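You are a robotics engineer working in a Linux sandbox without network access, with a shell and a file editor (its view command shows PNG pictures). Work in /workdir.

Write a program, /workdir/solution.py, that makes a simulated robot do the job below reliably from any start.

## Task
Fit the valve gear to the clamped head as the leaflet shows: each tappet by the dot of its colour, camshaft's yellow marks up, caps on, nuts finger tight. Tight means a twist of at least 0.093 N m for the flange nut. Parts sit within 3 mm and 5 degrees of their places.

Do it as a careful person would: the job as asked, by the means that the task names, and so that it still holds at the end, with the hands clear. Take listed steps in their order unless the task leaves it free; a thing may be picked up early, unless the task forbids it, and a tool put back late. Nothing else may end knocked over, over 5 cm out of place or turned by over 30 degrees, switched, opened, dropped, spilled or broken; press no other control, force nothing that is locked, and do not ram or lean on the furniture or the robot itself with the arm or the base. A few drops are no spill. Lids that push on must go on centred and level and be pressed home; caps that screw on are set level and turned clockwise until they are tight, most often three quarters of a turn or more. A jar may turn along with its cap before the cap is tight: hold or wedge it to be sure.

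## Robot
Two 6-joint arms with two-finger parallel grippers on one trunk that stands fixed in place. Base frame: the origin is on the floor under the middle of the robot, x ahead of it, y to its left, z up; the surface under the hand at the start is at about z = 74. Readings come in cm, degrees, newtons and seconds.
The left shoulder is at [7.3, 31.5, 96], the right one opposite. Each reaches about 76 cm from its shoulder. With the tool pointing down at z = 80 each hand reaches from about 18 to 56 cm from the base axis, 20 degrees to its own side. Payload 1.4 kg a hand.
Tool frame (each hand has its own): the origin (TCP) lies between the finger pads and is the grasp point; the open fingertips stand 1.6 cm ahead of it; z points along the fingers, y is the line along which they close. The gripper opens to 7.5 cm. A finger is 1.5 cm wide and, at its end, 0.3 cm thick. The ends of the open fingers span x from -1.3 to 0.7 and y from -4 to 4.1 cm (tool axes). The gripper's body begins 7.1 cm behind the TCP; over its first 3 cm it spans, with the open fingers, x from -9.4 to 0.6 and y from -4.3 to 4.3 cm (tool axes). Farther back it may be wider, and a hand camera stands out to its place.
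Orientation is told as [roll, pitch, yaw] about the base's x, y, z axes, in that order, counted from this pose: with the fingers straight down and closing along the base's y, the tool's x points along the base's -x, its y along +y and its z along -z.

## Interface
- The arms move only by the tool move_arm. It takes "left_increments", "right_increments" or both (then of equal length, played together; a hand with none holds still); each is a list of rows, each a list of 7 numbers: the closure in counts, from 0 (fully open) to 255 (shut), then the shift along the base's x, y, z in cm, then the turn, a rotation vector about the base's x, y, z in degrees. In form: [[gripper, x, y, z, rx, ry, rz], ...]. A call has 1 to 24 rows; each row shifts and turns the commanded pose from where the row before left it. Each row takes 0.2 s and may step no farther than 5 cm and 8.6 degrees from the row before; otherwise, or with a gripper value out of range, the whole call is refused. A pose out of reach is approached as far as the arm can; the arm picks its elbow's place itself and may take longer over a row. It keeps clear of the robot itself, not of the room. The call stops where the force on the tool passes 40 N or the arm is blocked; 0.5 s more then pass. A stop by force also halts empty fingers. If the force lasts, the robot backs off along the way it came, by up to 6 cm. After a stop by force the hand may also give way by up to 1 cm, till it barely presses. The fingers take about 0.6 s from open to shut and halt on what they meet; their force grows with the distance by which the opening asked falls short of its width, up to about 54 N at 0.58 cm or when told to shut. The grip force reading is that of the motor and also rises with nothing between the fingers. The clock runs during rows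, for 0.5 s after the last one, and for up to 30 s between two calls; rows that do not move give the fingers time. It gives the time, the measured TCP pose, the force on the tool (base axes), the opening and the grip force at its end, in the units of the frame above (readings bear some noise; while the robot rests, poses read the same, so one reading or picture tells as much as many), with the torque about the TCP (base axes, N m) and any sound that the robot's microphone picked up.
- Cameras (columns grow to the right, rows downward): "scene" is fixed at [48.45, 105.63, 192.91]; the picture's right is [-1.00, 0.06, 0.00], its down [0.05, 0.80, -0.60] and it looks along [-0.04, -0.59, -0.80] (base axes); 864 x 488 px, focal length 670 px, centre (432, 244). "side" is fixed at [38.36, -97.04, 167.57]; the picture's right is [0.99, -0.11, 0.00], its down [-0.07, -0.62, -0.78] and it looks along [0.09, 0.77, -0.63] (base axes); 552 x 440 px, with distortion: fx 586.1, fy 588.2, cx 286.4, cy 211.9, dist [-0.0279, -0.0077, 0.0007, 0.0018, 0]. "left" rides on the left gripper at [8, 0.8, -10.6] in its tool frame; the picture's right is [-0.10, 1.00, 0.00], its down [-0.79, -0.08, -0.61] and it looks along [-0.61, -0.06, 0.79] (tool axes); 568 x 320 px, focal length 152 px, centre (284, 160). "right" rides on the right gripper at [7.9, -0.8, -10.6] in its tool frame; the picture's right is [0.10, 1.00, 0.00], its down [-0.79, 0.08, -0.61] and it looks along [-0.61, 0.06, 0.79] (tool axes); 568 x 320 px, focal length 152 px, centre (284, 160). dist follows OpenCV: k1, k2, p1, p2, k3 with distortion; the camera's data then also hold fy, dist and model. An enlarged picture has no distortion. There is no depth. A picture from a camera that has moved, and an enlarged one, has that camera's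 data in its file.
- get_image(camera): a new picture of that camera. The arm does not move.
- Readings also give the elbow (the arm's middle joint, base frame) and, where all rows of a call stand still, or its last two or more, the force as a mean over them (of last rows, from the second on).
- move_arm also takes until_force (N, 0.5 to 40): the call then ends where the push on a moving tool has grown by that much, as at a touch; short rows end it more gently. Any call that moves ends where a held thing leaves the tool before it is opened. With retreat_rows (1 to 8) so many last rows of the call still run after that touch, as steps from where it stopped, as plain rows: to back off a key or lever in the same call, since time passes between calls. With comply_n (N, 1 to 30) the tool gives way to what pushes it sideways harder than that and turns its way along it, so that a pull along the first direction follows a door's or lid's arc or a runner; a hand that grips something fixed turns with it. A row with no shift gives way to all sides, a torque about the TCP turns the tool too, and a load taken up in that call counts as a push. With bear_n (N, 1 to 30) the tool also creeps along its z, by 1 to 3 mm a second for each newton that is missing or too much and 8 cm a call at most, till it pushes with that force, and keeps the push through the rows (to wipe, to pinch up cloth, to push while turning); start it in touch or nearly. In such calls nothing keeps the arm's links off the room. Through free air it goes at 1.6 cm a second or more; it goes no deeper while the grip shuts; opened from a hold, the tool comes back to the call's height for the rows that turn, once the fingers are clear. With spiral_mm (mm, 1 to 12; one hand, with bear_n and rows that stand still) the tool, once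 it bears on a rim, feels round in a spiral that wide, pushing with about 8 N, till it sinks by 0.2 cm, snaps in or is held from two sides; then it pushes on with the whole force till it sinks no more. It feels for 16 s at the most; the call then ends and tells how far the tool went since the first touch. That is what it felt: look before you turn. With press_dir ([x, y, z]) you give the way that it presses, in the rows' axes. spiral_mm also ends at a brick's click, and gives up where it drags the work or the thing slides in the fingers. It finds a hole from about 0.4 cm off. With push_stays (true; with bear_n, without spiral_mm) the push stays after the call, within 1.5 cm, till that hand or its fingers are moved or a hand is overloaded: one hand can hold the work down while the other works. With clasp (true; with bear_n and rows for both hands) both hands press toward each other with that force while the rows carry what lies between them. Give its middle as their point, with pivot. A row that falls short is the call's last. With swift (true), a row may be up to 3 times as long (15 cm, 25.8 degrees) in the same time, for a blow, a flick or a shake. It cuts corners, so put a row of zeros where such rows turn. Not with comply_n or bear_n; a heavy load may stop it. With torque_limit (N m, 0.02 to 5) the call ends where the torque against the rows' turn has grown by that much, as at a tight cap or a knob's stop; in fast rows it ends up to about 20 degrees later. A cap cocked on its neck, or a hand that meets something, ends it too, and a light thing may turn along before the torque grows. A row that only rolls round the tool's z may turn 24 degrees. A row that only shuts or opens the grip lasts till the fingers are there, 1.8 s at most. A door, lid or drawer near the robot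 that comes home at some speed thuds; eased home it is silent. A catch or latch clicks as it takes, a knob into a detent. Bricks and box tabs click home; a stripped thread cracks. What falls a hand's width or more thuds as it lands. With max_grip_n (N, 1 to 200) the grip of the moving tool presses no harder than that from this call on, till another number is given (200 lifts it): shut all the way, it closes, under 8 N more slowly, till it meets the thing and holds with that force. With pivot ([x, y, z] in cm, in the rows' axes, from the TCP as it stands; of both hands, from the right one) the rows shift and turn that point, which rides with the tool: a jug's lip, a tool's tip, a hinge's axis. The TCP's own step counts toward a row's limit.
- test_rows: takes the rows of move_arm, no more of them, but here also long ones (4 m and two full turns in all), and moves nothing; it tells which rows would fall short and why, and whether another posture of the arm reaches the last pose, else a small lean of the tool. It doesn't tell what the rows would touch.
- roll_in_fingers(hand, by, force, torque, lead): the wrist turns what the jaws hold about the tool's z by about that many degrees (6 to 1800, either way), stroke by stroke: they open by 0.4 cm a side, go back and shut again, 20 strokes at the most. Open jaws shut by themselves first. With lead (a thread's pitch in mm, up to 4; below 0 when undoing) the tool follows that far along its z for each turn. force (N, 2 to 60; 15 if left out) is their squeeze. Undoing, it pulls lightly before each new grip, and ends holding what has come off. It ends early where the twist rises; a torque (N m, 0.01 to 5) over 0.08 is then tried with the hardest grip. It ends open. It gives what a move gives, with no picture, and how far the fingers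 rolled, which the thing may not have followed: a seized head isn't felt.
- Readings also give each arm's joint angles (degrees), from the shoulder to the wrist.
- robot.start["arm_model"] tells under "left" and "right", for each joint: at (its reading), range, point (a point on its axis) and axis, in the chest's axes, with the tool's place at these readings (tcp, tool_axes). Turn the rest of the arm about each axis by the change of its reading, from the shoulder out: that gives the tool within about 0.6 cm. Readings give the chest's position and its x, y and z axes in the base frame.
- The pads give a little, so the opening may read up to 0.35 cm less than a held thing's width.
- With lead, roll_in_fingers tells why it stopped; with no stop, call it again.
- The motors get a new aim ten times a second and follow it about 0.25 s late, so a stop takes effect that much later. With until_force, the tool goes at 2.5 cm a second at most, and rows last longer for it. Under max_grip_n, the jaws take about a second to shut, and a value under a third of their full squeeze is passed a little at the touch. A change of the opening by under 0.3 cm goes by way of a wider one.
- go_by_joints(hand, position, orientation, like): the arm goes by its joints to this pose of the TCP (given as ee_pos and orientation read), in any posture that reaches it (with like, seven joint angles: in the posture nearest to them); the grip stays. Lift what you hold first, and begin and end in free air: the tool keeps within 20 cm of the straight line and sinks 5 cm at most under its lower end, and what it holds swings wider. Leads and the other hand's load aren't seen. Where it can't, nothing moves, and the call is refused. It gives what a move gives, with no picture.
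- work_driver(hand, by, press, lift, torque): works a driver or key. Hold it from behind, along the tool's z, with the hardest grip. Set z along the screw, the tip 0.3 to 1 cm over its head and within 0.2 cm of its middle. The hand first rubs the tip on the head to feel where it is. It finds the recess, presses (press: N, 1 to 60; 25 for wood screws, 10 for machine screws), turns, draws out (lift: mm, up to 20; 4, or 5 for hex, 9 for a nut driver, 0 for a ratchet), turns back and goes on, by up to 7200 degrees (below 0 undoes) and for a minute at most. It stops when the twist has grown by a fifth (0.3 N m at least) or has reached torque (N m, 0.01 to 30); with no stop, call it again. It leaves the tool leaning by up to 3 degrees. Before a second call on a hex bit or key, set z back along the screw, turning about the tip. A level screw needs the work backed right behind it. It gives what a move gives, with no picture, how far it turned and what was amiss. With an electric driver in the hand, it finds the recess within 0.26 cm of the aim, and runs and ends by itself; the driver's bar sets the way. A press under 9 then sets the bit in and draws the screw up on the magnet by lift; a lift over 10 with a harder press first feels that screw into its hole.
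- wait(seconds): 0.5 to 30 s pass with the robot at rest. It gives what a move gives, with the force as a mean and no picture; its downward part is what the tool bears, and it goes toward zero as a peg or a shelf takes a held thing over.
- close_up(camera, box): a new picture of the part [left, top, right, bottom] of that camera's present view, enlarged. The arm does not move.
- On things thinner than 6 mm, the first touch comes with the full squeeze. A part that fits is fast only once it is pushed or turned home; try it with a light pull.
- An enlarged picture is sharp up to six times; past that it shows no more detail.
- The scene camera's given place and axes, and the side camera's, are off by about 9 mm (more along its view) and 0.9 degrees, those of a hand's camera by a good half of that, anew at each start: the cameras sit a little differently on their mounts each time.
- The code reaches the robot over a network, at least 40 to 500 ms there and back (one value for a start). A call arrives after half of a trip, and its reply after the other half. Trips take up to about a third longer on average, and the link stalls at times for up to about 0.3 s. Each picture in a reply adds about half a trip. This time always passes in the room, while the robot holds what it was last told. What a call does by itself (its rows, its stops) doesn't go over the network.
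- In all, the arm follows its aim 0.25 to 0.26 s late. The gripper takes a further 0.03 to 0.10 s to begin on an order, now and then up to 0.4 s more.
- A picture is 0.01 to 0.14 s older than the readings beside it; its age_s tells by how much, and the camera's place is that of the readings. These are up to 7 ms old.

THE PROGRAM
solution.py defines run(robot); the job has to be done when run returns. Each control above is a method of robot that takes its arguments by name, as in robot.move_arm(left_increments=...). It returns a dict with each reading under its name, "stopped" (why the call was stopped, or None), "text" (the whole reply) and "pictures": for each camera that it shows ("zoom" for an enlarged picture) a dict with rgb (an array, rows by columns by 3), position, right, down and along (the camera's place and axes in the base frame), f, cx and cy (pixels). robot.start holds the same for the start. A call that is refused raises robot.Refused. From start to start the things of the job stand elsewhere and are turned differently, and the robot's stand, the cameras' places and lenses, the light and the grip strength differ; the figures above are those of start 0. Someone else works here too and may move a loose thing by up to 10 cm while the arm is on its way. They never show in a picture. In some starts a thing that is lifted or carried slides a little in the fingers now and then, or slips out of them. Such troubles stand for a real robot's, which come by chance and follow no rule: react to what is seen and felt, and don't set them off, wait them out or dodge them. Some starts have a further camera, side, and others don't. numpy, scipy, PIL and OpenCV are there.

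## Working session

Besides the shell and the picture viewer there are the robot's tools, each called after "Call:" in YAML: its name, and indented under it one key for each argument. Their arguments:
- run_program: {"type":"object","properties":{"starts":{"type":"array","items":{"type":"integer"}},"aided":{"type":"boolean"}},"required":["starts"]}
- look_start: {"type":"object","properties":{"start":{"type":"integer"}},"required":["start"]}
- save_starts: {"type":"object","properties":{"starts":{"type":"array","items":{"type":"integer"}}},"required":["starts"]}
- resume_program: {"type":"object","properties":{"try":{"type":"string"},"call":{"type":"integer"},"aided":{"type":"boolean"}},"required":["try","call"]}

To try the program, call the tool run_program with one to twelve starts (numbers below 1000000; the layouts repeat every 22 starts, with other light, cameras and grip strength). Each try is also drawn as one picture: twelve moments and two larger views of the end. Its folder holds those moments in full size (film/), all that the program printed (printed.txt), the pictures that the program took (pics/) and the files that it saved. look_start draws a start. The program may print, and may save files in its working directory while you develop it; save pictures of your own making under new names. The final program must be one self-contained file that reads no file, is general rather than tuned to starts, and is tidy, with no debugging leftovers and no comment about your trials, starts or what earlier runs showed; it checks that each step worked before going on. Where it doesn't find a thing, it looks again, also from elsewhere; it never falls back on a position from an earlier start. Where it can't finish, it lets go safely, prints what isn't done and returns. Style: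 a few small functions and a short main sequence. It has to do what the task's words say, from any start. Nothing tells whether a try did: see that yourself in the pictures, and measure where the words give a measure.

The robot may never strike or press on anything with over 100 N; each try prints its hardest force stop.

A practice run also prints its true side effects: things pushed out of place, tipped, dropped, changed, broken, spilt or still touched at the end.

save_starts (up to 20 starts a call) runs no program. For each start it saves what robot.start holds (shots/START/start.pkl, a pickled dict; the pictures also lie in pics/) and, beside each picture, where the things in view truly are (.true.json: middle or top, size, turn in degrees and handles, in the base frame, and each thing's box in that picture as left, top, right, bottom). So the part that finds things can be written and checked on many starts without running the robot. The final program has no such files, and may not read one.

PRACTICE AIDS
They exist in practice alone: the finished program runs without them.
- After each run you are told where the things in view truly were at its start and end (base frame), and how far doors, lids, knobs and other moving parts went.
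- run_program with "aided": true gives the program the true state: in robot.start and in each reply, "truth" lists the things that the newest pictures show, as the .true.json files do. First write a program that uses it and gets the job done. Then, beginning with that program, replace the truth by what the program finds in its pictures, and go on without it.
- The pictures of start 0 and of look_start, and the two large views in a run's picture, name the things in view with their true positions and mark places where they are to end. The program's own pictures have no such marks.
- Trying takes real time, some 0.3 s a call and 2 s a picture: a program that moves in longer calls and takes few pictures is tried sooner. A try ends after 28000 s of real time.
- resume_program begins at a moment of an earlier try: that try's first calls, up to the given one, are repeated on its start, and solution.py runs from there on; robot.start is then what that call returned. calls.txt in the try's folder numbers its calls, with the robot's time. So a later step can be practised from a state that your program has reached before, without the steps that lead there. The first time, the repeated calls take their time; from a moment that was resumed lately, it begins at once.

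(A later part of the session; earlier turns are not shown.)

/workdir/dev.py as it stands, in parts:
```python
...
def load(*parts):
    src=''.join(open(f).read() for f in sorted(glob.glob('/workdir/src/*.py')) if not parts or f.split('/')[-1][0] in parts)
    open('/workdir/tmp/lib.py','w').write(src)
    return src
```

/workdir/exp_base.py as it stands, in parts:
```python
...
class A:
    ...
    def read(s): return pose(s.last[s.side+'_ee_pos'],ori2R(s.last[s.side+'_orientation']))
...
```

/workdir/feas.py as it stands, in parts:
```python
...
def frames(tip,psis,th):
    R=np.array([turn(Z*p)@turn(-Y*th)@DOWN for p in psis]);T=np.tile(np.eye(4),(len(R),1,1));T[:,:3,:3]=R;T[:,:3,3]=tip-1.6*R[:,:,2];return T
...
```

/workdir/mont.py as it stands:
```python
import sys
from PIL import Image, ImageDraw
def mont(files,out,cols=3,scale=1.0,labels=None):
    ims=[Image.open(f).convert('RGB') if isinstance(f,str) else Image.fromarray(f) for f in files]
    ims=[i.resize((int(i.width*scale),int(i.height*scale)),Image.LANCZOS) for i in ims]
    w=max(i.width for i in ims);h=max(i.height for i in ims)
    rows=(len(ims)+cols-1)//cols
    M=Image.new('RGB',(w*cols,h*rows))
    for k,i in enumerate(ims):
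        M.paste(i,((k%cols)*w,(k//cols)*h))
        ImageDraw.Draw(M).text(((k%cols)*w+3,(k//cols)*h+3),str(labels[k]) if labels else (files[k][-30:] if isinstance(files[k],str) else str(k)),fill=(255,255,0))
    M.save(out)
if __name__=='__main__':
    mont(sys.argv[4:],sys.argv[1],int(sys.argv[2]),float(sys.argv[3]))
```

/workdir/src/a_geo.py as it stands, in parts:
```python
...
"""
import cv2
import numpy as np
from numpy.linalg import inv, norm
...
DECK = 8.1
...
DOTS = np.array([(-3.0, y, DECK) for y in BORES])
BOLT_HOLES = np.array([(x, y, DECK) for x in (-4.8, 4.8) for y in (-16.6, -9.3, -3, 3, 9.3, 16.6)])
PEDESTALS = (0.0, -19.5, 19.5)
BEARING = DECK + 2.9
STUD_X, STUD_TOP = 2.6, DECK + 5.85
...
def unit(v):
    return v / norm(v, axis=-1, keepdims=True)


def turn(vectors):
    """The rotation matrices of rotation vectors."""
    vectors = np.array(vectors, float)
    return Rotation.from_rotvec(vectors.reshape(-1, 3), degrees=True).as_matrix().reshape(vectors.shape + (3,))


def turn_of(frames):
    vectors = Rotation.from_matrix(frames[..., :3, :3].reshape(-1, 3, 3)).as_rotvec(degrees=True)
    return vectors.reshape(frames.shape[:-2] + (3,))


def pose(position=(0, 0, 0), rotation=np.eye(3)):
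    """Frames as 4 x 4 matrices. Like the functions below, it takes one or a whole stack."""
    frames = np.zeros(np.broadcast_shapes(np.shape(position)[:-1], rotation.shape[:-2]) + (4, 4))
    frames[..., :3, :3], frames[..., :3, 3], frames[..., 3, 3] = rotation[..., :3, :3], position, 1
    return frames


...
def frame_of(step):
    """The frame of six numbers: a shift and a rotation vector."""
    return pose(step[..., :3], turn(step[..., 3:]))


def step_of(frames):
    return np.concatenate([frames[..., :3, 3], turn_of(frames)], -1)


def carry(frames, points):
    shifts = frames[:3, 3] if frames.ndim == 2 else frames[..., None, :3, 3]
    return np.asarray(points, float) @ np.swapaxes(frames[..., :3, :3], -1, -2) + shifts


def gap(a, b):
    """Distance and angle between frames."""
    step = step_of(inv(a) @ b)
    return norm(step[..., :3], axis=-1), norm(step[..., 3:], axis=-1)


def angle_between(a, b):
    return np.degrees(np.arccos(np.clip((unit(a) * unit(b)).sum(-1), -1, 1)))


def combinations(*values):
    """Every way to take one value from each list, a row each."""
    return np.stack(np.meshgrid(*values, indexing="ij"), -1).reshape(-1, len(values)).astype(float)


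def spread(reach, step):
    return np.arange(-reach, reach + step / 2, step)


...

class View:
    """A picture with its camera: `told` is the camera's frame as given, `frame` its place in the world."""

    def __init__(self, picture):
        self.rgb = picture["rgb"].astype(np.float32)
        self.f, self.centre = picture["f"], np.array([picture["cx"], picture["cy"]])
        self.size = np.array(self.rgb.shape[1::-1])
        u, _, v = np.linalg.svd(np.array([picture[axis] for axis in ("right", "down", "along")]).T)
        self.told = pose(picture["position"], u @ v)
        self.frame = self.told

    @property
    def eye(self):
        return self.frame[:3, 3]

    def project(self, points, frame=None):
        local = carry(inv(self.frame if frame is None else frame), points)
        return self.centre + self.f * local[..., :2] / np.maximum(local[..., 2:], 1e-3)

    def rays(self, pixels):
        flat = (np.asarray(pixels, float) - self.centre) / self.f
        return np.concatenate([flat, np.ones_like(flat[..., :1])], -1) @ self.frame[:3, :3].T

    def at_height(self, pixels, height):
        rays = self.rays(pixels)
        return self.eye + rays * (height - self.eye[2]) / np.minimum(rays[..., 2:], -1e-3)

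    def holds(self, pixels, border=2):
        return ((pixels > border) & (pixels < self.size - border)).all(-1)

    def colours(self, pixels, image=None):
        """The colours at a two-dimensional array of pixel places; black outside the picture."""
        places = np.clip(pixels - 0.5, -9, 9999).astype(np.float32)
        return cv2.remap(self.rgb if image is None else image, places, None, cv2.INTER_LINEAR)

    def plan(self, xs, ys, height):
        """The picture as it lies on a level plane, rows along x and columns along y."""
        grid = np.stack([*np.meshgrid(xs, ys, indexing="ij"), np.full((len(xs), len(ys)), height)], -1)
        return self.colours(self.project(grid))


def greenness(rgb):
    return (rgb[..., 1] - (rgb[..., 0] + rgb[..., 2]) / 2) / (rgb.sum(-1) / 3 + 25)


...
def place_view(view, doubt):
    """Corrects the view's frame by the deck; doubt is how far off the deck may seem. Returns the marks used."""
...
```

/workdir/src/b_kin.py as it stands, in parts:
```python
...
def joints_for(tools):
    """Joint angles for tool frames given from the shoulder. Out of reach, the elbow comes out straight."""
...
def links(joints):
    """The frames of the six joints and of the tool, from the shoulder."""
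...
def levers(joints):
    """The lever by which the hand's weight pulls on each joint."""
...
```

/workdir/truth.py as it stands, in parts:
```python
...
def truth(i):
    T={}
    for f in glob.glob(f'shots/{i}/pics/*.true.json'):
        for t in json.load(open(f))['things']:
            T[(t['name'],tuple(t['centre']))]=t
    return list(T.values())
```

```bash
cd /workdir && cat > src/c_shapes.py <<'E'
# ---------------------------------------------------------------- shapes

class Shape:
    """Convex pieces, and lines drawn on them as (points, the way they face). Points are spread along all edges."""

    def __init__(self, pieces, lines=(), spacing=0.2):
        hulls = [ConvexHull(piece) for piece in pieces]
        self.pieces = [(hull.points[hull.vertices], np.unique(hull.equations.round(4), axis=0)) for hull in hulls]
        edges = [(a, b, facing, facing) for line, facing in lines for a, b in zip(line, line[1:])]
        for hull in hulls:
            for i, k in np.argwhere(hull.neighbors > np.arange(hull.nsimplex)[:, None]):
                faces = hull.equations[[i, hull.neighbors[i, k]], :3]
                if faces[0] @ faces[1] < 0.9999:
                    edges.append((*hull.points[np.delete(hull.simplices[i], k)], *faces))
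        edges = np.array(edges, float)
        counts = np.maximum(np.round(norm(edges[:, 1] - edges[:, 0], axis=1) / spacing), 1).astype(int)
        edges = np.repeat(edges, counts, axis=0)
        self.steps = (edges[:, 1] - edges[:, 0]) / np.repeat(counts, counts)[:, None]
        self.points = edges[:, 0] + self.steps * np.concatenate([np.arange(n) + 0.5 for n in counts])[:, None]
        self.faces = edges[:, 2:]
        bends = angle_between(edges[:, 2], edges[:, 3])
        self.sharp = (bends > 25) | (bends < 0.1)

    def hides(self, frame, eye, points, swell):
        """Which points lie behind this shape, grown by swell, as seen from the eye."""
        eye, points = carry(inv(frame), eye), carry(inv(frame), points)
        hidden = np.zeros(len(points), bool)
        for _, planes in self.pieces:
            slopes = (points - eye) @ planes[:, :3].T + 1e-9
            crossings = (swell - planes @ np.r_[eye, 1]) / slopes
            enters = np.where(slopes < 0, crossings, 0).max(1)
            hidden |= enters < np.where(slopes > 0, crossings, 1).min(1, initial=1)
        return hidden


def block(xs, ys, zs):
    return combinations(xs, ys, zs)


def ring(radius, centre=(0, 0, 0), sides=40):
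    """A level polygon round a circle, with its first corner repeated at the end."""
    angles = np.linspace(0, 2 * np.pi, sides + 1)
    return np.c_[np.cos(angles), np.sin(angles), 0 * angles] * radius / np.cos(np.pi / sides) + centre


def lathed(*profile, centre=(0, 0), sides=40):
    """An upright round piece from pairs of radius and height."""
    return np.vstack([ring(radius, (*centre, z), sides)[1:] for radius, z in profile])


def along_y(piece):
    return piece @ turn(-90 * X).T


FINGER_PROFILE = np.array([(1.6, -0.75, 0.29), (-1.1, -3.4, 0.76), (-2.4, -4.8, 1.3), (-3.5, -6.8, 1.76),
                           (-4.6, -9.4, 2.8), (-7.0, -9.4, 2.8)])  # z, back edge, thickness
TIP, FINGER_FRONT = 1.6, 0.6
PALM = block((-9.4, 0.6), (-4.5, 4.5), (-6, -10))


@lru_cache
def hand_shape(opening):
    rungs = [block((back, FINGER_FRONT), (opening / 2, opening / 2 + thickness), [z])
             for z, back, thickness in FINGER_PROFILE]
    pieces = [np.vstack(rungs[a:b]) * (1, side, 1) for a, b in ((0, 2), (1, 4), (3, 6)) for side in (-1, 1)]
    return Shape(pieces + [PALM], spacing=9)


def finger_outline(opening):
    """The edges of the fingers that the hand's camera sees against the background."""
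    lines = [[(FINGER_FRONT, thickness, z) for z, _, thickness in FINGER_PROFILE[[0, 1, 3]]]]
    lines += [[(FINGER_FRONT, 0.03, TIP), (FINGER_FRONT, 0.17, TIP)]]
    lines += [[(-1.1, 0.01, 1.24), (-3.4, 0.1, -1.64)]] * (opening > 3.5)
    return Shape([], [((line + Y * opening / 2) * (1, side, 1), X - Z) for line in lines for side in (-1, 1)])


TAPPET = Shape([lathed((1.5, 0), (1.55, 0.05), (1.55, 2.55), (1.5, 2.6))])
CAP = Shape([block((-3.8, 3.8), (-0.9, 0.9), (0, 2))], [(ring(0.5, (x, 0, 2), 16), Z) for x in (-STUD_X, STUD_X)])
NUT = Shape([lathed((0.85, 0), (0.85, 0.2), sides=24), lathed((0.65, 0.2), (0.65, 1.35), sides=6)],
            [(ring(0.41, 1.35 * Z, 16), Z)], spacing=0.15)

PEDESTAL_PIECES = [block(xs, (y - 0.9, y + 0.9), (DECK, top)) for y in PEDESTALS
                   for xs, top in (((-3.8, -1.2), BEARING), ((-1.2, 1.2), BEARING - 1.2), ((1.2, 3.8), BEARING))]
STUDS = [(x, y) for y in PEDESTALS for x in (-STUD_X, STUD_X)]
HEAD = Shape([block((-7.3, 7.3), (-21, 21), (0, DECK)), block((-7.9, 7.9), (-19, 19), (0, DECK - 1)),
              block((-6.2, 6.2), (-23.6, 23.6), (0, 1.6)), block((-2.3, 2.3), (-23, -21), (4, DECK + 4.1))]
             + [block((x - 0.45, x + 0.45), (-20, 20), (DECK, DECK + 0.5)) for x in (-6.6, 6.6)]
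             + [lathed((0.4, BEARING), (0.4, STUD_TOP), centre=stud, sides=8) for stud in STUDS]
             + PEDESTAL_PIECES, spacing=9)


# ---------------------------------------------------------------- fitting a shape to a picture

def edges_seen(view, shape, frame):
    """The shape's edges as the view shows them: points, the ways across them, and their lengths in the picture."""
    rays = unit(shape.points - carry(inv(frame), view.eye))
    front = (rays[:, None] * shape.faces).sum(-1) < 0
    seen = np.flatnonzero(np.where(shape.sharp, front.any(1), front[:, 0] != front[:, 1]))
    points = carry(frame, shape.points[seen])
    shown = view.shows(points) & ~shape.hides(frame, view.eye, points, -0.02)
    across = np.cross(rays[seen], shape.steps[seen])[shown] @ frame[:3, :3].T
    return points[shown], unit(across), norm(across, axis=1)


def strength(change):
    """How much a change of colour looks like an edge, from 0 to 1."""
    squared = (change ** 2).sum(-1)
    return squared / (squared + 0.12 ** 2)


def search_shape(sights, frame, steps, cell, pivot):
    """The step about the pivot that lays the shape best on the pictures' edges. A sight is a view and a shape."""
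    scores = 0
    for view, shape in sights:
        points, across, lengths = (part[::2] for part in edges_seen(view, shape, frame))
        if len(points):
            image = view.softened(0.5 * cell, points)
            moves = pivot @ frame_of(steps) @ inv(pivot)
            inner, outer = (view.colours(view.project(carry(moves, points + way * cell * across)), image)
                            for way in (-0.7, 0.7))
            scores = scores + np.sqrt(norm(inner - outer, axis=-1)) @ lengths
    return steps[np.argmax(scores)]


def edges_near(view, shape, frame, offsets):
    """For each edge point that the view shows, how strong an edge lies at each of these offsets across it."""
    points, across, lengths = edges_seen(view, shape, frame)
    if not len(points):
        return points, across, lengths, np.zeros((0, len(offsets)))
    image = view.softened(offsets[1] - offsets[0], points)
    width = max(offsets[1] - offsets[0], view.pixel_at(points)) * 1.5
    inner, outer = (view.colours(view.project(points[:, None] + across[:, None] * (offsets + way)[:, None]), image)
                    for way in (-width, width))
    found = strength(inner - outer)
    crests = (found > np.roll(found, 1, 1)) & (found >= np.roll(found, -1, 1))
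    crests[:, [0, -1]] = False
    return points, across, lengths, found * crests


def fit_shape(sights, guess, slack, pivot=None, steps=None, cell=0.12):
    """Fits a shape to pictures. slack tells how far it may shift and turn in the pivot's axes; steps are tried first.

    Returns its frame and the share of its edges that the pictures bear out.
    """
    pivot = guess if pivot is None else pivot
    step = np.zeros(6) if steps is None else search_shape(sights, guess, steps, cell, pivot)
    stiffness = 1 / np.maximum(slack, 1e-4) ** 2
    finest = max(0.02, 0.7 * min(view.pixel_at(guess[:3, 3]) for view, _ in sights))
    for blur in np.geomspace(max(cell, finest), finest, 4):
        anchor, offsets = pivot @ frame_of(step), np.linspace(-3.5, 3.5, 41) * blur
        points, across, lengths, found = map(np.concatenate, zip(
            *(edges_near(view, shape, anchor @ inv(pivot) @ guess, offsets) for view, shape in sights)))
        if len(points) < 8:
            return guess, 0.0
        across = across @ anchor[:3, :3]
        effects = np.c_[across, np.radians(np.cross(carry(inv(anchor), points), across))]
        change = np.zeros(6)
        for _ in range(8):
            votes = found * np.exp(-0.5 * ((offsets - (effects @ change)[:, None]) / blur) ** 2)
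            votes *= (lengths / (votes.sum(1) + 0.15) / blur ** 2)[:, None]
            change = np.linalg.solve(effects.T * votes.sum(1) @ effects + np.diag(stiffness),
                                     effects.T @ votes @ offsets - stiffness * step)
        step = step_of(frame_of(step) @ frame_of(change))
    borne_out = (found * (np.abs(offsets - (effects @ change)[:, None]) < 2 * blur)).max(1)
    return pivot @ frame_of(step) @ inv(pivot) @ guess, borne_out @ lengths / lengths.sum()


E
cat > src/d_arm.py <<'E'
# ---------------------------------------------------------------- an arm with its hand and camera

FULL_OPENING = 7.5
ERROR_SLACK = np.array([[3, 3, 1, 1, 1, 1], [1, 1, 1, 4, 3, 3], [0.02, 0.02, 0.02, 0.06, 0.12, 0.02],
                        [0.1, 0.1, 0.1, 0.3, 0.3, 0.3]])  # of stand, joint zeros, sag per cm of lever, and hand
SIGHT_SLACK = np.array([0.06, 0.06, 0.06, 0.15, 0.15, 0.15])


def close_up(robot, camera, lens, points, widest=1.0):
    """An enlarged picture round these points. The lens is a whole view of that camera, put in its present place."""
    pixels = np.clip(lens.project(points), 0, lens.size)
    size = lens.size * np.clip((np.ptp(pixels, axis=0) / lens.size).max(), 1 / 6, widest)
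    corner = np.clip((pixels.min(0) + pixels.max(0) - size) / 2, 0, lens.size - size)
    return robot.close_up(camera=camera, box=[*corner.tolist(), *(corner + size).tolist()])


class Arm:
    """Moves one hand in the world frame. Each look at the deck teaches it how its readings differ from the truth."""

    def __init__(self, robot, side, head):
        self.robot, self.side = robot, side
        self.stand = pose(SHOULDERS[side] - head)
        self.errors, self.trim, self.sights = np.zeros((4, 6)), np.zeros(6), []
        self.closure = 0
        self.note(robot.start)
        self.lens = View(robot.start["pictures"][side])
        self.mount = inv(pose(SHOULDERS[side]) @ links(self.joints)[-1]) @ self.lens.frame

    def note(self, reply):
        rotation = Rotation.from_euler("xyz", reply[self.side + "_orientation"], degrees=True).as_matrix()
        self.joints = joints_for(pose(np.array(reply[self.side + "_ee_pos"]) - SHOULDERS[self.side], rotation) @ DOWN)
        self.opening, self.stopped = reply[self.side + "_opening"], reply.get("stopped")
        self.force = np.array(reply[self.side + "_force"])
        self.reply = reply

    # ---- where the tool truly is

    def modelled(self, joints, errors):
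        stand, zeros, sag, hand = errors.reshape(4, 6)
        return self.stand @ frame_of(stand) @ links(joints + zeros + sag * levers(joints))[-1] @ frame_of(hand)

    def tools_at(self, joints):
        """The tool's true frames at these readings: the model, trimmed near the place of the latest look."""
        latest = self.sights[-1][0] if self.sights else self.joints
        nearness = np.exp(-(((joints - latest) / (15, 20, 30, 40, 40, 120)) ** 2).sum(-1, keepdims=True))
        return self.modelled(joints, self.errors) @ frame_of(nearness * self.trim)

    def joints_at(self, tools):
        """The readings at which the tool truly has these frames."""
        to_shoulder = inv(self.stand @ frame_of(self.errors[0]))
        joints = ideal = joints_for(to_shoulder @ tools)
        for _ in range(2):
            joints = joints + ideal - joints_for(to_shoulder @ self.tools_at(joints))
        return joints

    @property
    def tool(self):
        return self.tools_at(self.joints)

    def learn(self, view):
        """Fits the model anew to all views that the deck has placed."""
        self.sights.append((self.joints, view.frame))
        joints, cameras = map(np.array, zip(*self.sights))
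        from_seen = self.mount @ inv(cameras)

        def misses(errors):
            off = step_of(from_seen @ self.modelled(joints, errors)) / SIGHT_SLACK
            return np.r_[off.ravel(), errors / ERROR_SLACK.ravel()]

        self.errors = least_squares(misses, self.errors.ravel(), x_scale=ERROR_SLACK.ravel(), max_nfev=4).x.reshape(4, 6)
        self.trim = step_of(inv(self.modelled(self.joints, self.errors)) @ view.frame @ inv(self.mount))

    # ---- looking

    def aim_lens(self):
        self.lens.frame = self.tool @ self.mount
        self.lens.screens = [(hand_shape(round(self.opening, 1)), self.tool)]

    def look(self, points, screens=(), widest=1.0):
        """A close-up of these points, taken once the arm has come to rest."""
        for _ in range(4):
            before = self.tool
            self.aim_lens()
            self.note(close_up(self.robot, self.side, self.lens, points, widest))
            if gap(before, self.tool)[0] < 0.05:
                break
        self.aim_lens()
        view = View(self.reply["pictures"]["zoom"])
        view.frame, view.screens = self.lens.frame, self.lens.screens + list(screens)
        return view

    def sight_deck(self, screens=(), doubt=0.4):
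        """Corrects the model by a look at the deck. Returns that view, or None if too little of the deck shows."""
        self.aim_lens()
        self.lens.screens += screens
        marks = np.vstack([DOTS, BOLT_HOLES])
        marks = marks[self.lens.shows(marks) & (angle_between(self.lens.eye - marks, Z) < 68)]
        if len(marks) < 5:
            return None
        nearest = marks[np.argsort(norm(marks - self.tool[:3, 3], axis=1))[:20 if doubt > 1 else 12]]
        view = self.look(np.vstack([nearest + (1 + doubt) * way for way in (X, -X, Y, -Y)]), screens, 0.7)
        if not place_view(view, doubt):
            return None
        self.learn(view)
        return view

    def find_fingers(self):
        """Corrects the camera's mount by the fingers' outlines. Tells how well they matched."""
        sights = []
        for opening in (FULL_OPENING, 4.6, 2.2):
            self.set_opening(opening)
            view = self.look(carry(self.tool, block((-1, 1), (-5.6, 5.6), (-1, 2.5))))
            view.screens = []
            sights.append((view, finger_outline(self.opening)))
        steps = combinations(*[spread(1.35, 0.15)] * 3, [0], [0], [0])
        tool, match = fit_shape(sights, self.tool, [0.7] * 3 + [0.3] * 3, steps=steps, cell=0.15)
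        self.mount = inv(tool) @ self.lens.frame
        return match

    # ---- moving

    def rows_along(self, route, pace):
        """Rows that lead through a list of joint readings, straight in joint space, at about pace cm a row."""
        path = [self.joints[None]]
        for start, goal in zip([self.joints, *route], route):
            tools = links(np.linspace(start, goal, 9))[-1]
            shifts, turns = gap(tools[:-1], tools[1:])
            count = int(8 * max(shifts.max() / pace, turns.max() / 8)) + 1
            path.append(np.linspace(start, goal, count + 1)[1:])
        tools = links(np.vstack(path))[-1]
        return np.c_[np.full(len(tools) - 1, self.closure), np.diff(tools[:, :3, 3], axis=0),
                     turn_of(tools[1:] @ inv(tools[:-1]))]

    def play(self, rows, **how):
        """Plays rows, and tells whether they ran to their end."""
        for first in range(0, len(rows), 24):
            self.note(self.robot.move_arm(**{self.side + "_increments": rows[first:first + 24].tolist()}, **how))
            if self.stopped:
                return False
        return True

    def still_rows(self, count):
        return np.c_[np.full(count, self.closure), np.zeros((count, 6))]

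    def move(self, *tools, pace=1.0, **how):
        return self.play(self.rows_along(self.joints_at(np.array(tools)), pace), **how)

    def settle(self, tool, within=0.04):
        """Moves to the frame, and again as long as friction has left the tool short of it."""
        for _ in range(5):
            shift, angle = gap(self.tool, tool)
            if shift < within and angle < 12 * within or not self.move(tool):
                break

    def set_opening(self, opening, **how):
        self.closure = int(round(255 * np.clip(1 - opening / FULL_OPENING, 0, 1)))
        return self.play(self.still_rows(1), **how)


E
python3 - <<'E'
s=open('/workdir/src/a_geo.py').read()
s=s.replace('import cv2\n','from functools import lru_cache\n\nimport cv2\n',1)
a=s.index('class View:'); b=s.index('def greenness')
s=s[:a]+'''class View:
    """A picture, its camera's frame, and the shapes with their frames that screen things from it."""

    def __init__(self, picture):
        self.rgb = picture["rgb"].astype(np.float32)
        self.f, self.centre = picture["f"], np.array([picture["cx"], picture["cy"]])
        self.size = np.array(self.rgb.shape[1::-1])
        u, _, v = np.linalg.svd(np.array([picture[axis] for axis in ("right", "down", "along")]).T)
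        self.frame, self.screens = pose(picture["position"], u @ v), []
        shades = np.log(self.rgb + 20) @ np.float32([[0.33, 1.2, -0.7], [0.34, 0, 1.4], [0.33, -1.2, -0.7]])
        self.shades = {0: cv2.GaussianBlur(shades, (0, 0), 0.8)}

    @property
    def eye(self):
        return self.frame[:3, 3]

    def project(self, points, frame=None):
        local = carry(inv(self.frame if frame is None else frame), points)
        return self.centre + self.f * local[..., :2] / np.maximum(local[..., 2:], 1e-3)

    def at_height(self, pixels, height):
        flat = (np.asarray(pixels, float) - self.centre) / self.f
        rays = np.concatenate([flat, np.ones_like(flat[..., :1])], -1) @ self.frame[:3, :3].T
        return self.eye + rays * (height - self.eye[2]) / np.minimum(rays[..., 2:], -1e-3)

    def pixel_at(self, points):
        """The size of a pixel at about these points."""
        return np.mean(np.abs((points - self.eye) @ self.frame[:3, 2])) / self.f

    def holds(self, pixels, border=3):
        return ((pixels > border) & (pixels < self.size - border)).all(-1)

    def shows(self, points, swell=0.08):
        shown = self.holds(self.project(points))
        for shape, frame in self.screens:
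            shown[shown] = ~shape.hides(frame, self.eye, points[shown], swell)
        return shown

    def softened(self, length, points):
        """Brightness and hue, blurred by about this length at those points."""
        level = int(max(0, round(2 * np.log2(length / self.pixel_at(points)))))
        if level not in self.shades:
            self.shades[level] = cv2.GaussianBlur(self.shades[0], (0, 0), 0.8 * 2 ** (level / 2))
        return self.shades[level]

    def colours(self, pixels, image=None):
        """The colours at a two-dimensional array of pixel places."""
        places = np.clip(pixels - 0.5, -9, 9999).astype(np.float32)
        return cv2.remap(self.rgb if image is None else image, places, None, cv2.INTER_LINEAR,
                         borderMode=cv2.BORDER_REPLICATE)

    def plan(self, xs, ys, height, image=None):
        """The picture as it lies on a level plane, rows along x and columns along y."""
        return self.colours(self.project(combinations(xs, ys, [height]).reshape(len(xs), len(ys), 3)), image)


'''+s[b:]
open('/workdir/src/a_geo.py','w').write(s)
E
cat > viz.py <<'E'
from tmp.lib import *
from mont import mont
def draw(view,items,col=(255,0,0),gamma=.7,r=12):
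    im=(255*(view.rgb/255)**gamma).astype(np.uint8).copy()
    for it in items:
        P=edges_seen(view,it[0],it[1])[0]
        for u in view.project(P): cv2.circle(im,tuple(((u-.5)*16).astype(int).tolist()),r,it[2] if len(it)>2 else col,-1,16,4)
    return im
E
python3 -c "import dev;dev.load()"
cat > t1.py <<'E'
from viz import *
import pickle,time
np.set_printoptions(precision=3,suppress=True,linewidth=200)
MOUNT={'left':pose([7.97,0.8,-10.64],turn([-28.47,-31.42,91.77])),'right':pose([7.97,-0.82,-10.67],turn([-30.58,-27.78,81.08]))}
ims=[]
for st in (9,12,6):
  H,D,Fi=pickle.load(open(f'runs/008_start{st}/D.pkl','rb'))
  for side in('left','right'):
    d=[(w,View(p)) for s,w,p in Fi if s==side]
    for w,v in d:v.frame=MOUNT[side]
    for pick in ((0,1,3),(0,2,4)):
      t=time.time();S=[(d[i][1],finger_outline(d[i][0])) for i in pick]
      T,m=fit_shape(S,np.eye(4),[.7]*3+[.3]*3,steps=combinations(*[spread(1.35,.15)]*3,[0],[0],[0]),cell=.15)
      print(st,side,[d[i][0] for i in pick],step_of(inv(T)),round(m,2),round(time.time()-t,2))
    ims+=[draw(v,[(s,T)]) for v,s in S[::2]]
mont(ims,'tmp/m1.png',3,1)
E
python3 t1.py; python3 fitfinger.py 2>&1 | tail -8
```

```text
9 left [7.5, 5.7, 2.19] [-0.121 -0.311 -0.686  0.025  0.184 -0.013] 0.96 0.23
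9 left [7.5, 4.0, 0.8] [-0.117 -0.311 -0.69   0.021  0.181 -0.015] 0.96 0.19
9 right [7.5, 5.7, 2.19] [ 0.573  0.048 -0.351 -0.121  0.066  0.267] 0.95 0.12
9 right [7.5, 4.0, 0.8] [ 0.576  0.05  -0.352 -0.114  0.059  0.287] 0.94 0.1
12 left [7.51, 5.7, 2.19] [ 0.662 -0.62  -0.942 -0.012  0.24   0.126] 0.92 0.12
12 left [7.51, 4.0, 0.81] [ 0.666 -0.618 -0.946  0.008  0.218  0.157] 0.92 0.11
12 right [7.51, 5.7, 2.19] [ 0.299  0.63  -0.555  0.069 -0.049 -0.191] 0.96 0.11
12 right [7.51, 4.0, 0.81] [ 0.301  0.629 -0.555  0.029 -0.05  -0.197] 0.95 0.1
6 left [7.49, 5.71, 2.21] [ 0.22  -0.275  0.011  0.221  0.229 -0.13 ] 0.96 0.09
6 left [7.49, 3.99, 0.79] [ 0.211 -0.277  0.013  0.207  0.249 -0.139] 0.95 0.1
6 right [7.49, 5.71, 2.21] [ 0.565  0.042 -0.021  0.033  0.26  -0.03 ] 0.96 0.12
6 right [7.49, 3.99, 0.79] [ 0.553  0.044 -0.017  0.029  0.294 -0.027] 0.96 0.12
Traceback (most recent call last):
  File "/workdir/fitfinger.py", line 30, in <module>
    for sh in itertools.product(np.arange(-1.2,1.21,.15),repeat=3):
              ^^^^^^^^^
NameError: name 'itertools' is not defined. Did you forget to import 'itertools'?
```

```bash
cd /workdir && cat > t2.py <<'E'
from viz import *
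import pickle,time
np.set_printoptions(precision=3,suppress=True,linewidth=200)
D=pickle.load(open('runs/010_start31/D.pkl','rb'))
V=[]
for i in (0,1,2,3,5,6):
    v=View(D[i][1]);v.frame=D[i][0];V.append(v)
F=pose([-17,0,3.9])
def lobe(y,a,nose=1.0,off=1.2,base=1.6):
    return along_y(np.vstack([lathed((base,y-.7),(base,y+.7)),lathed((nose,y-.7),(nose,y+.7),centre=(0,-off))]))@turn(a*Y).T
shaft=Shape([along_y(lathed((1.2,-21.3),(1.2,20.5)))])
for y in BORES:
    sc=[]
    A=np.arange(-180,180,15)
    for a in A:
        S=Shape([lobe(y,a)]);t=0
        for v in V:
            v.screens=[(shaft,F)]
            P,ac,L,f=edges_near(v,S,F,np.linspace(-.15,.15,13))
            if len(P): t+=(f[:,3:10].max(1)-.4)@L
        sc.append(t)
    o=np.argsort(sc)[::-1][:4];print(y,A[o],np.array(sc)[o])
mont([draw(v,[(shaft,F)]) for v in V],'tmp/m1.png',2,1.5)
E
python3 t2.py
```

```text
-16.0 [ 150  165 -180 -165] [6.349 6.106 6.078 6.037]
-11.9 [-135  165 -150 -180] [13.505 10.679 10.51  10.344]
-6.7 [ -45  -30 -180  165] [17.663 11.376 10.09   9.869]
-2.6 [-135 -180 -150  165] [21.262 14.94  14.933 14.665]
2.6 [ 135 -180  150  165] [24.544 20.845 20.663 20.06 ]
6.7 [ 45  30 165  60] [17.934 13.116  9.629  9.157]
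11.9 [ -45 -120 -105  -90] [15.607 15.261 14.812 14.69 ]
16.0 [45 30 60 75] [11.853 10.452 10.261  9.807]
```

View /workdir/tmp/m1.png

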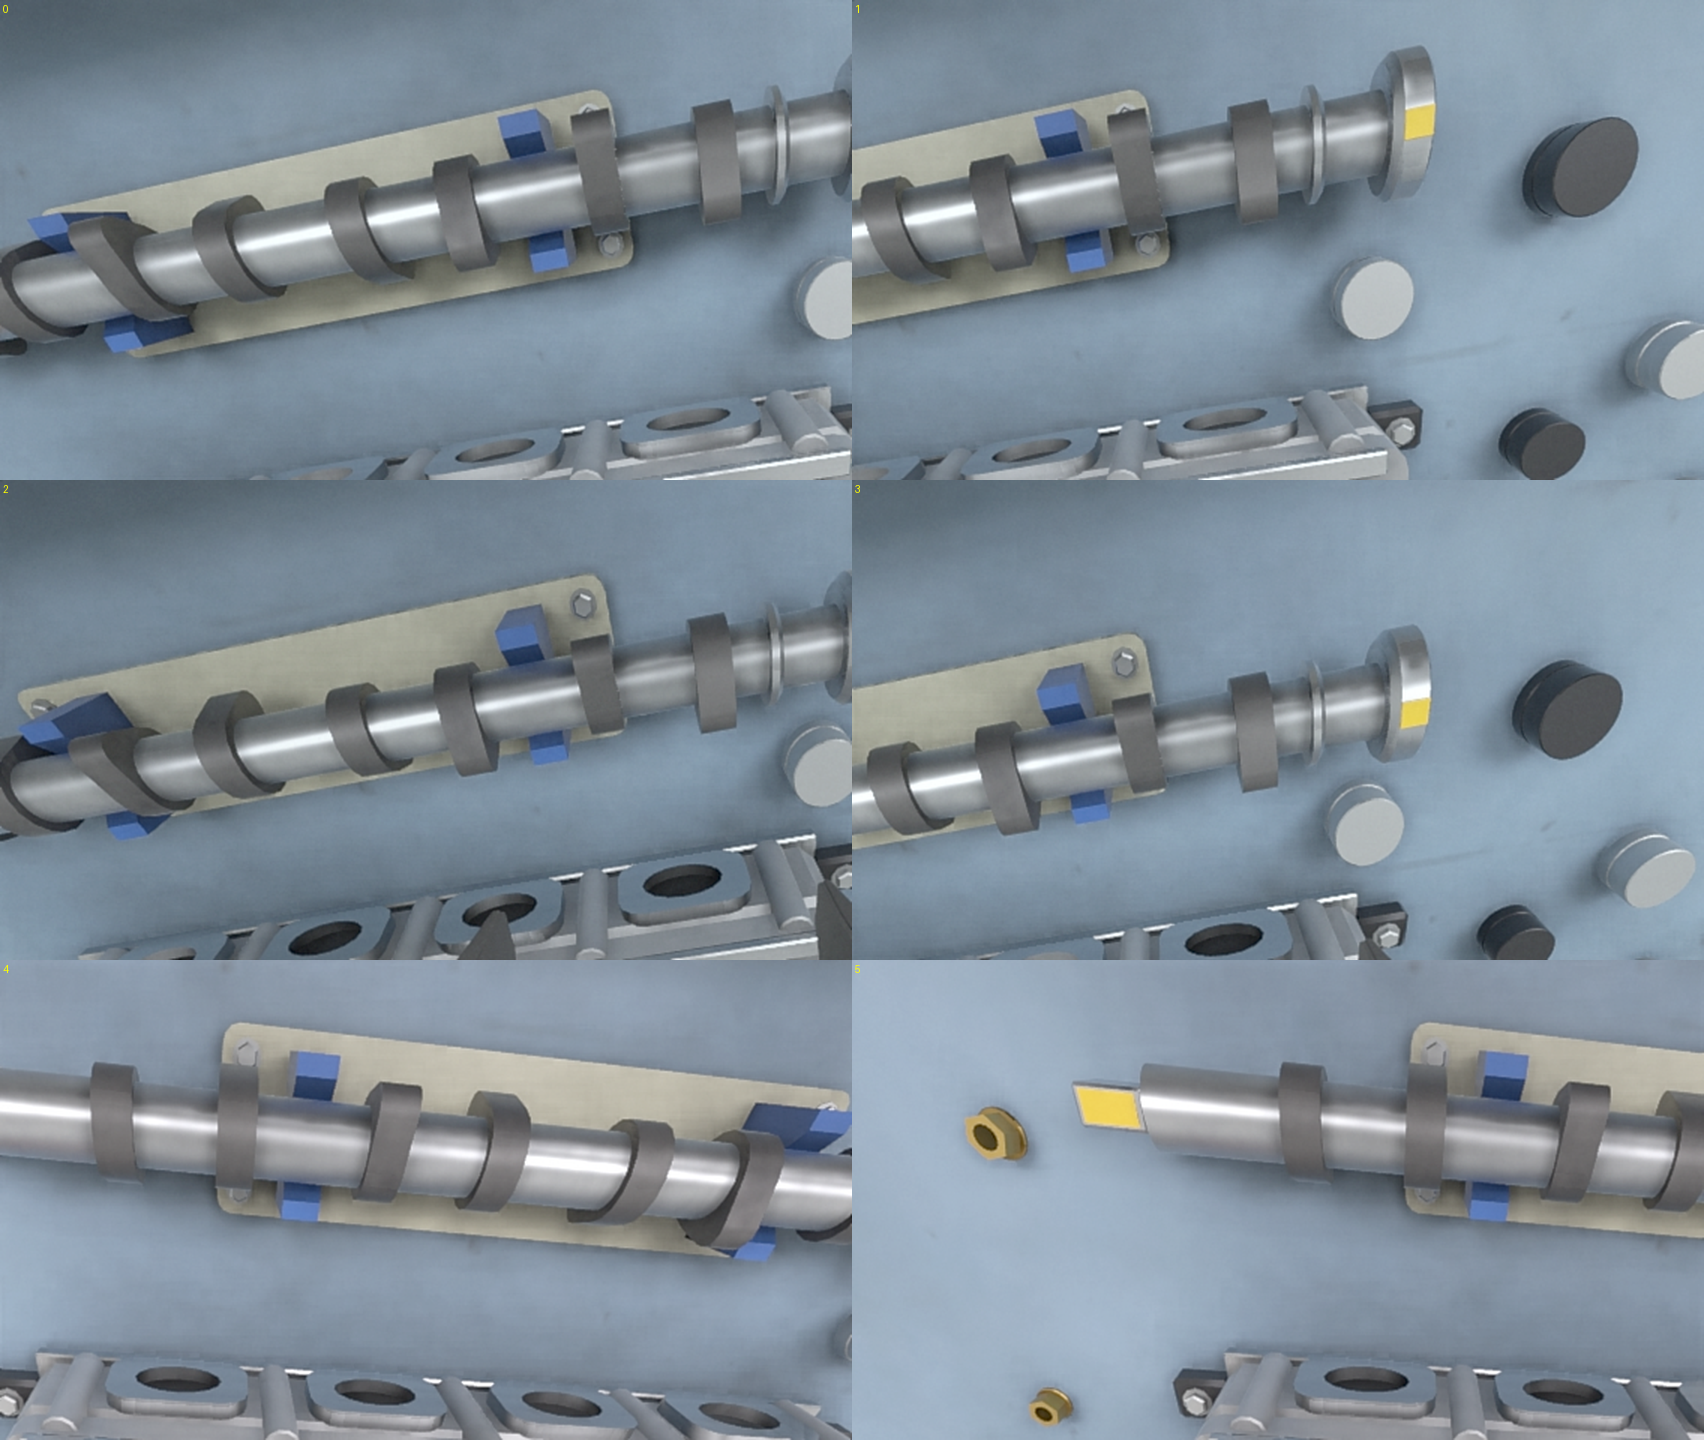

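```bash
cd /workdir && cat > dims.py <<'E'
from viz import *
np.set_printoptions(precision=3,suppress=True,linewidth=200)
def score(S,obs,blur):
    t=0;o=np.linspace(-3,3,25)*blur
    for v,F in obs:
        P,ac,L,f=edges_near(v,S,F,o)
        if len(P): t+=((f*np.exp(-.5*(o/blur)**2)).max(1)-.3)@L
    return t
def tune(make,p,obs,slack,blurs=(.06,.04,.025),shared=False,fixed=()):
    p=dict(p)
    for b in blurs:
        S=make(**p)
        if shared:
            F,m=fit_shape([(v,S) for v,_ in obs],obs[0][1],slack,cell=b);obs=[(v,F) for v,_ in obs]
        else: obs=[(v,fit_shape([(v,S)],F,slack,cell=b)[0]) for v,F in obs]
        for k in p:
            if k in fixed: continue
            ds=np.linspace(-2,2,7)*b;sc=np.array([score(make(**{**p,k:p[k]+d}),obs,b) for d in ds])
            i=np.clip(sc.argmax(),1,5);a=np.polyfit(ds[i-1:i+2],sc[i-1:i+2],2)
            p[k]+=float(np.clip(-a[1]/2/a[0],ds[0],ds[-1])) if a[0]<0 else ds[sc.argmax()]
        print({k:round(float(x),3) for k,x in p.items()},round(score(make(**p),obs,b),1))
    return p,obs
E
cat > t2.py <<'E'
from dims import *
import pickle,time
D=pickle.load(open('runs/010_start31/D.pkl','rb'))
V=[]
for i in (0,1,2,3,5,6):
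    v=View(D[i][1]);v.frame=D[i][0];V.append(v)
F=pose([-17,0,3.9])
NOSES=(135,-135,-45,-135,135,45,-45,45)
def make(r,base,nose,off,w,c0,c1,c2,cr,f0,f1,f2,fr,fi,t0,t1,tw,th,m0,m1,mw,n0,n1,nw):
    L=[along_y(np.vstack([lathed((base,y-w),(base,y+w),sides=24),lathed((nose,y-w),(nose,y+w),centre=(0,-off),sides=16)]))@turn(a*Y).T for y,a in zip(BORES,NOSES)]
    P=[along_y(lathed((r,t1),(r,f0),sides=24)),along_y(lathed((cr,c0),(cr,c1),(1.4,c2),sides=24)),along_y(lathed((fi,f0),(fr,f1),(fr,f2),sides=24)),block((-tw,tw),(t0,t1),(-th,th))]
    M=[(block((-mw,mw),(m0,m1),[fr])[[0,1,3,2,0]],Z),(block((-nw,nw),(n0,n1),[th])[[0,1,3,2,0]],Z)]
    return Shape(L+P,M,spacing=.4)
p=dict(r=1.2,base=1.6,nose=.9,off=1.3,w=.7,c0=18.0,c1=18.25,c2=18.5,cr=1.7,f0=20.5,f1=20.9,f2=21.9,fr=2.1,fi=1.5,t0=-23.3,t1=-21.3,tw=.5,th=1.1,m0=21.0,m1=21.85,mw=.4,n0=-23.15,n1=-21.45,nw=.4)
t=time.time()
p,obs=tune(make,p,[(v,F) for v in V],[.2]*3+[.5,3,.5],shared=False,blurs=(.08,.05,.035))
print(time.time()-t,[step_of(F) for v,F in obs])
mont([draw(v,[(make(**p),F)]) for v,F in obs[1::2]+obs[:1]],'tmp/m1.png',2,1.5)
E
python3 t2.py
```

```text
{'r': 1.19, 'base': 1.577, 'nose': 0.955, 'off': 1.319, 'w': 0.665, 'c0': 18.035, 'c1': 18.278, 'c2': 18.501, 'cr': 1.697, 'f0': 20.413, 'f1': 20.909, 'f2': 21.858, 'fr': 2.105, 'fi': 1.586, 't0': -23.267, 't1': -21.311, 'tw': 0.476, 'th': 1.119, 'm0': 20.911, 'm1': 21.879, 'mw': 0.395, 'n0': -23.245, 'n1': -21.471, 'nw': 0.461} 295.4
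{'r': 1.187, 'base': 1.574, 'nose': 0.955, 'off': 1.326, 'w': 0.654, 'c0': 18.033, 'c1': 18.281, 'c2': 18.509, 'cr': 1.688, 'f0': 20.431, 'f1': 20.909, 'f2': 21.831, 'fr': 2.086, 'fi': 1.611, 't0': -23.252, 't1': -21.272, 'tw': 0.466, 'th': 1.123, 'm0': 20.905, 'm1': 21.854, 'mw': 0.388, 'n0': -23.241, 'n1': -21.48, 'nw': 0.454} 264.7
{'r': 1.189, 'base': 1.572, 'nose': 0.952, 'off': 1.329, 'w': 0.653, 'c0': 18.03, 'c1': 18.277, 'c2': 18.507, 'cr': 1.69, 'f0': 20.428, 'f1': 20.896, 'f2': 21.83, 'fr': 2.079, 'fi': 1.567, 't0': -23.23, 't1': -21.267, 'tw': 0.461, 'th': 1.11, 'm0': 20.896, 'm1': 21.846, 'mw': 0.386, 'n0': -23.236, 'n1': -21.477, 'nw': 0.452} 225.5
27.925086736679077 [array([-16.991,  -0.005,   3.934,  -0.019,  -1.432,  -0.039]), array([-16.991,  -0.011,   3.973,  -0.532,  -0.291,  -0.002]), array([-16.974,  -0.014,   3.958,  -0.129,   1.494,  -0.088]), array([-16.973,  -0.015,   4.02 ,  -0.555,   0.957,  -0.127]), array([-16.998,  -0.005,   3.967,   0.077,   1.55 ,   0.093]), array([-16.991,   0.017,   3.995,   0.93 ,   0.054,   0.077])]
```

View /workdir/tmp/m1.png

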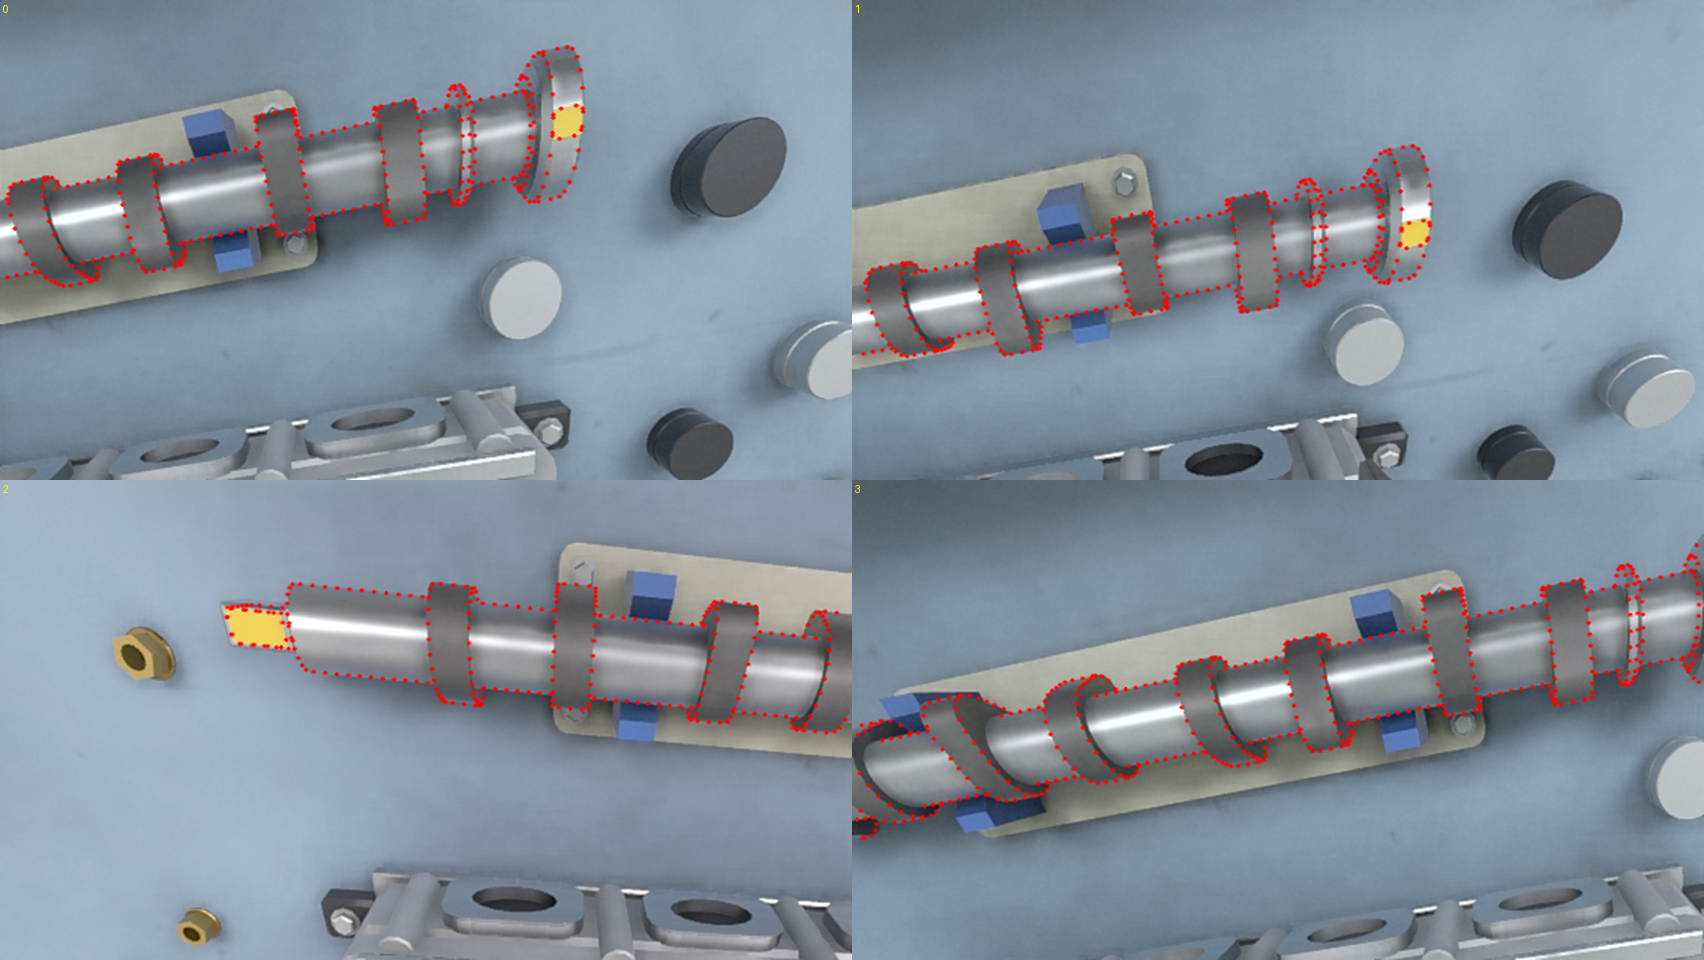

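```bash
cd /workdir && python3 -c "
from mont import mont
mont([f'shots/{i}/pics/000_{c}.png' for i in (4,7) for c in ('scene','side')],'tmp/m1.png',2,1.0)
"; python3 - <<'E'
import pickle
s=pickle.load(open('/workdir/shots/4/start.pkl','rb'))
print(s.keys());print(s['text'][:1500]);print({k:v for k,v in s['pictures']['side'].items() if k!='rgb'})
E
```

```text
dict_keys(['stopped', 'text', 'time', 'left_ee_pos', 'left_orientation', 'left_force', 'left_wrist_torque', 'left_opening', 'left_grasp_force', 'left_joint angles', 'left_elbow', 'right_ee_pos', 'right_orientation', 'right_force', 'right_wrist_torque', 'right_opening', 'right_grasp_force', 'right_joint angles', 'right_elbow', 'chest position', 'chest axes', 'pictures', 'arm_model'])
time: 0.0
left_ee_pos: [28.66, 17.25, 101.91]
left_orientation: [0.3, -0.1, -0.1]
left_force: [-0.9, 0.9, 0.4]
left_wrist_torque: [-0.05, 0.0, 0.05]
left_opening: 7.51
left_grasp_force: 0.0
left_joint angles: [25.4, 6.5, 0.0, 88.8, 84.8, 90.3, 25.3]
left_elbow: [10.5, 27.9, 122.21]
right_ee_pos: [28.62, -42.38, 101.63]
right_orientation: [-0.7, 0.3, 0.0]
right_force: [-0.5, 0.8, -0.6]
right_wrist_torque: [0.0, -0.01, 0.0]
right_opening: 7.51
right_grasp_force: 0.0
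right_joint angles: [-24.2, 5.9, 0.0, 90.2, 83.9, 90.7, -24.2]
right_elbow: [10.3, -31.89, 122.31]
chest position: [-0.0, 0.02, 96.02]
chest axes: [[1.0, 0.0, 0.0], [0.0, 1.0, 0.0], [0.0, 0.0, 1.0]]
{'position': array([ 22.08,  87.28, 145.35]), 'right': array([-0.9367, -0.3502,  0.    ]), 'down': array([-0.2228,  0.5959, -0.7715]), 'along': array([ 0.2702, -0.7227, -0.6362]), 'f': 459.9, 'cx': 286.4, 'cy': 211.9, 'fy': 461.6, 'dist': array([-0.0279, -0.0077,  0.0007,  0.0018,  0.    ]), 'model': 'radial', 'age_s': 0.028}
```

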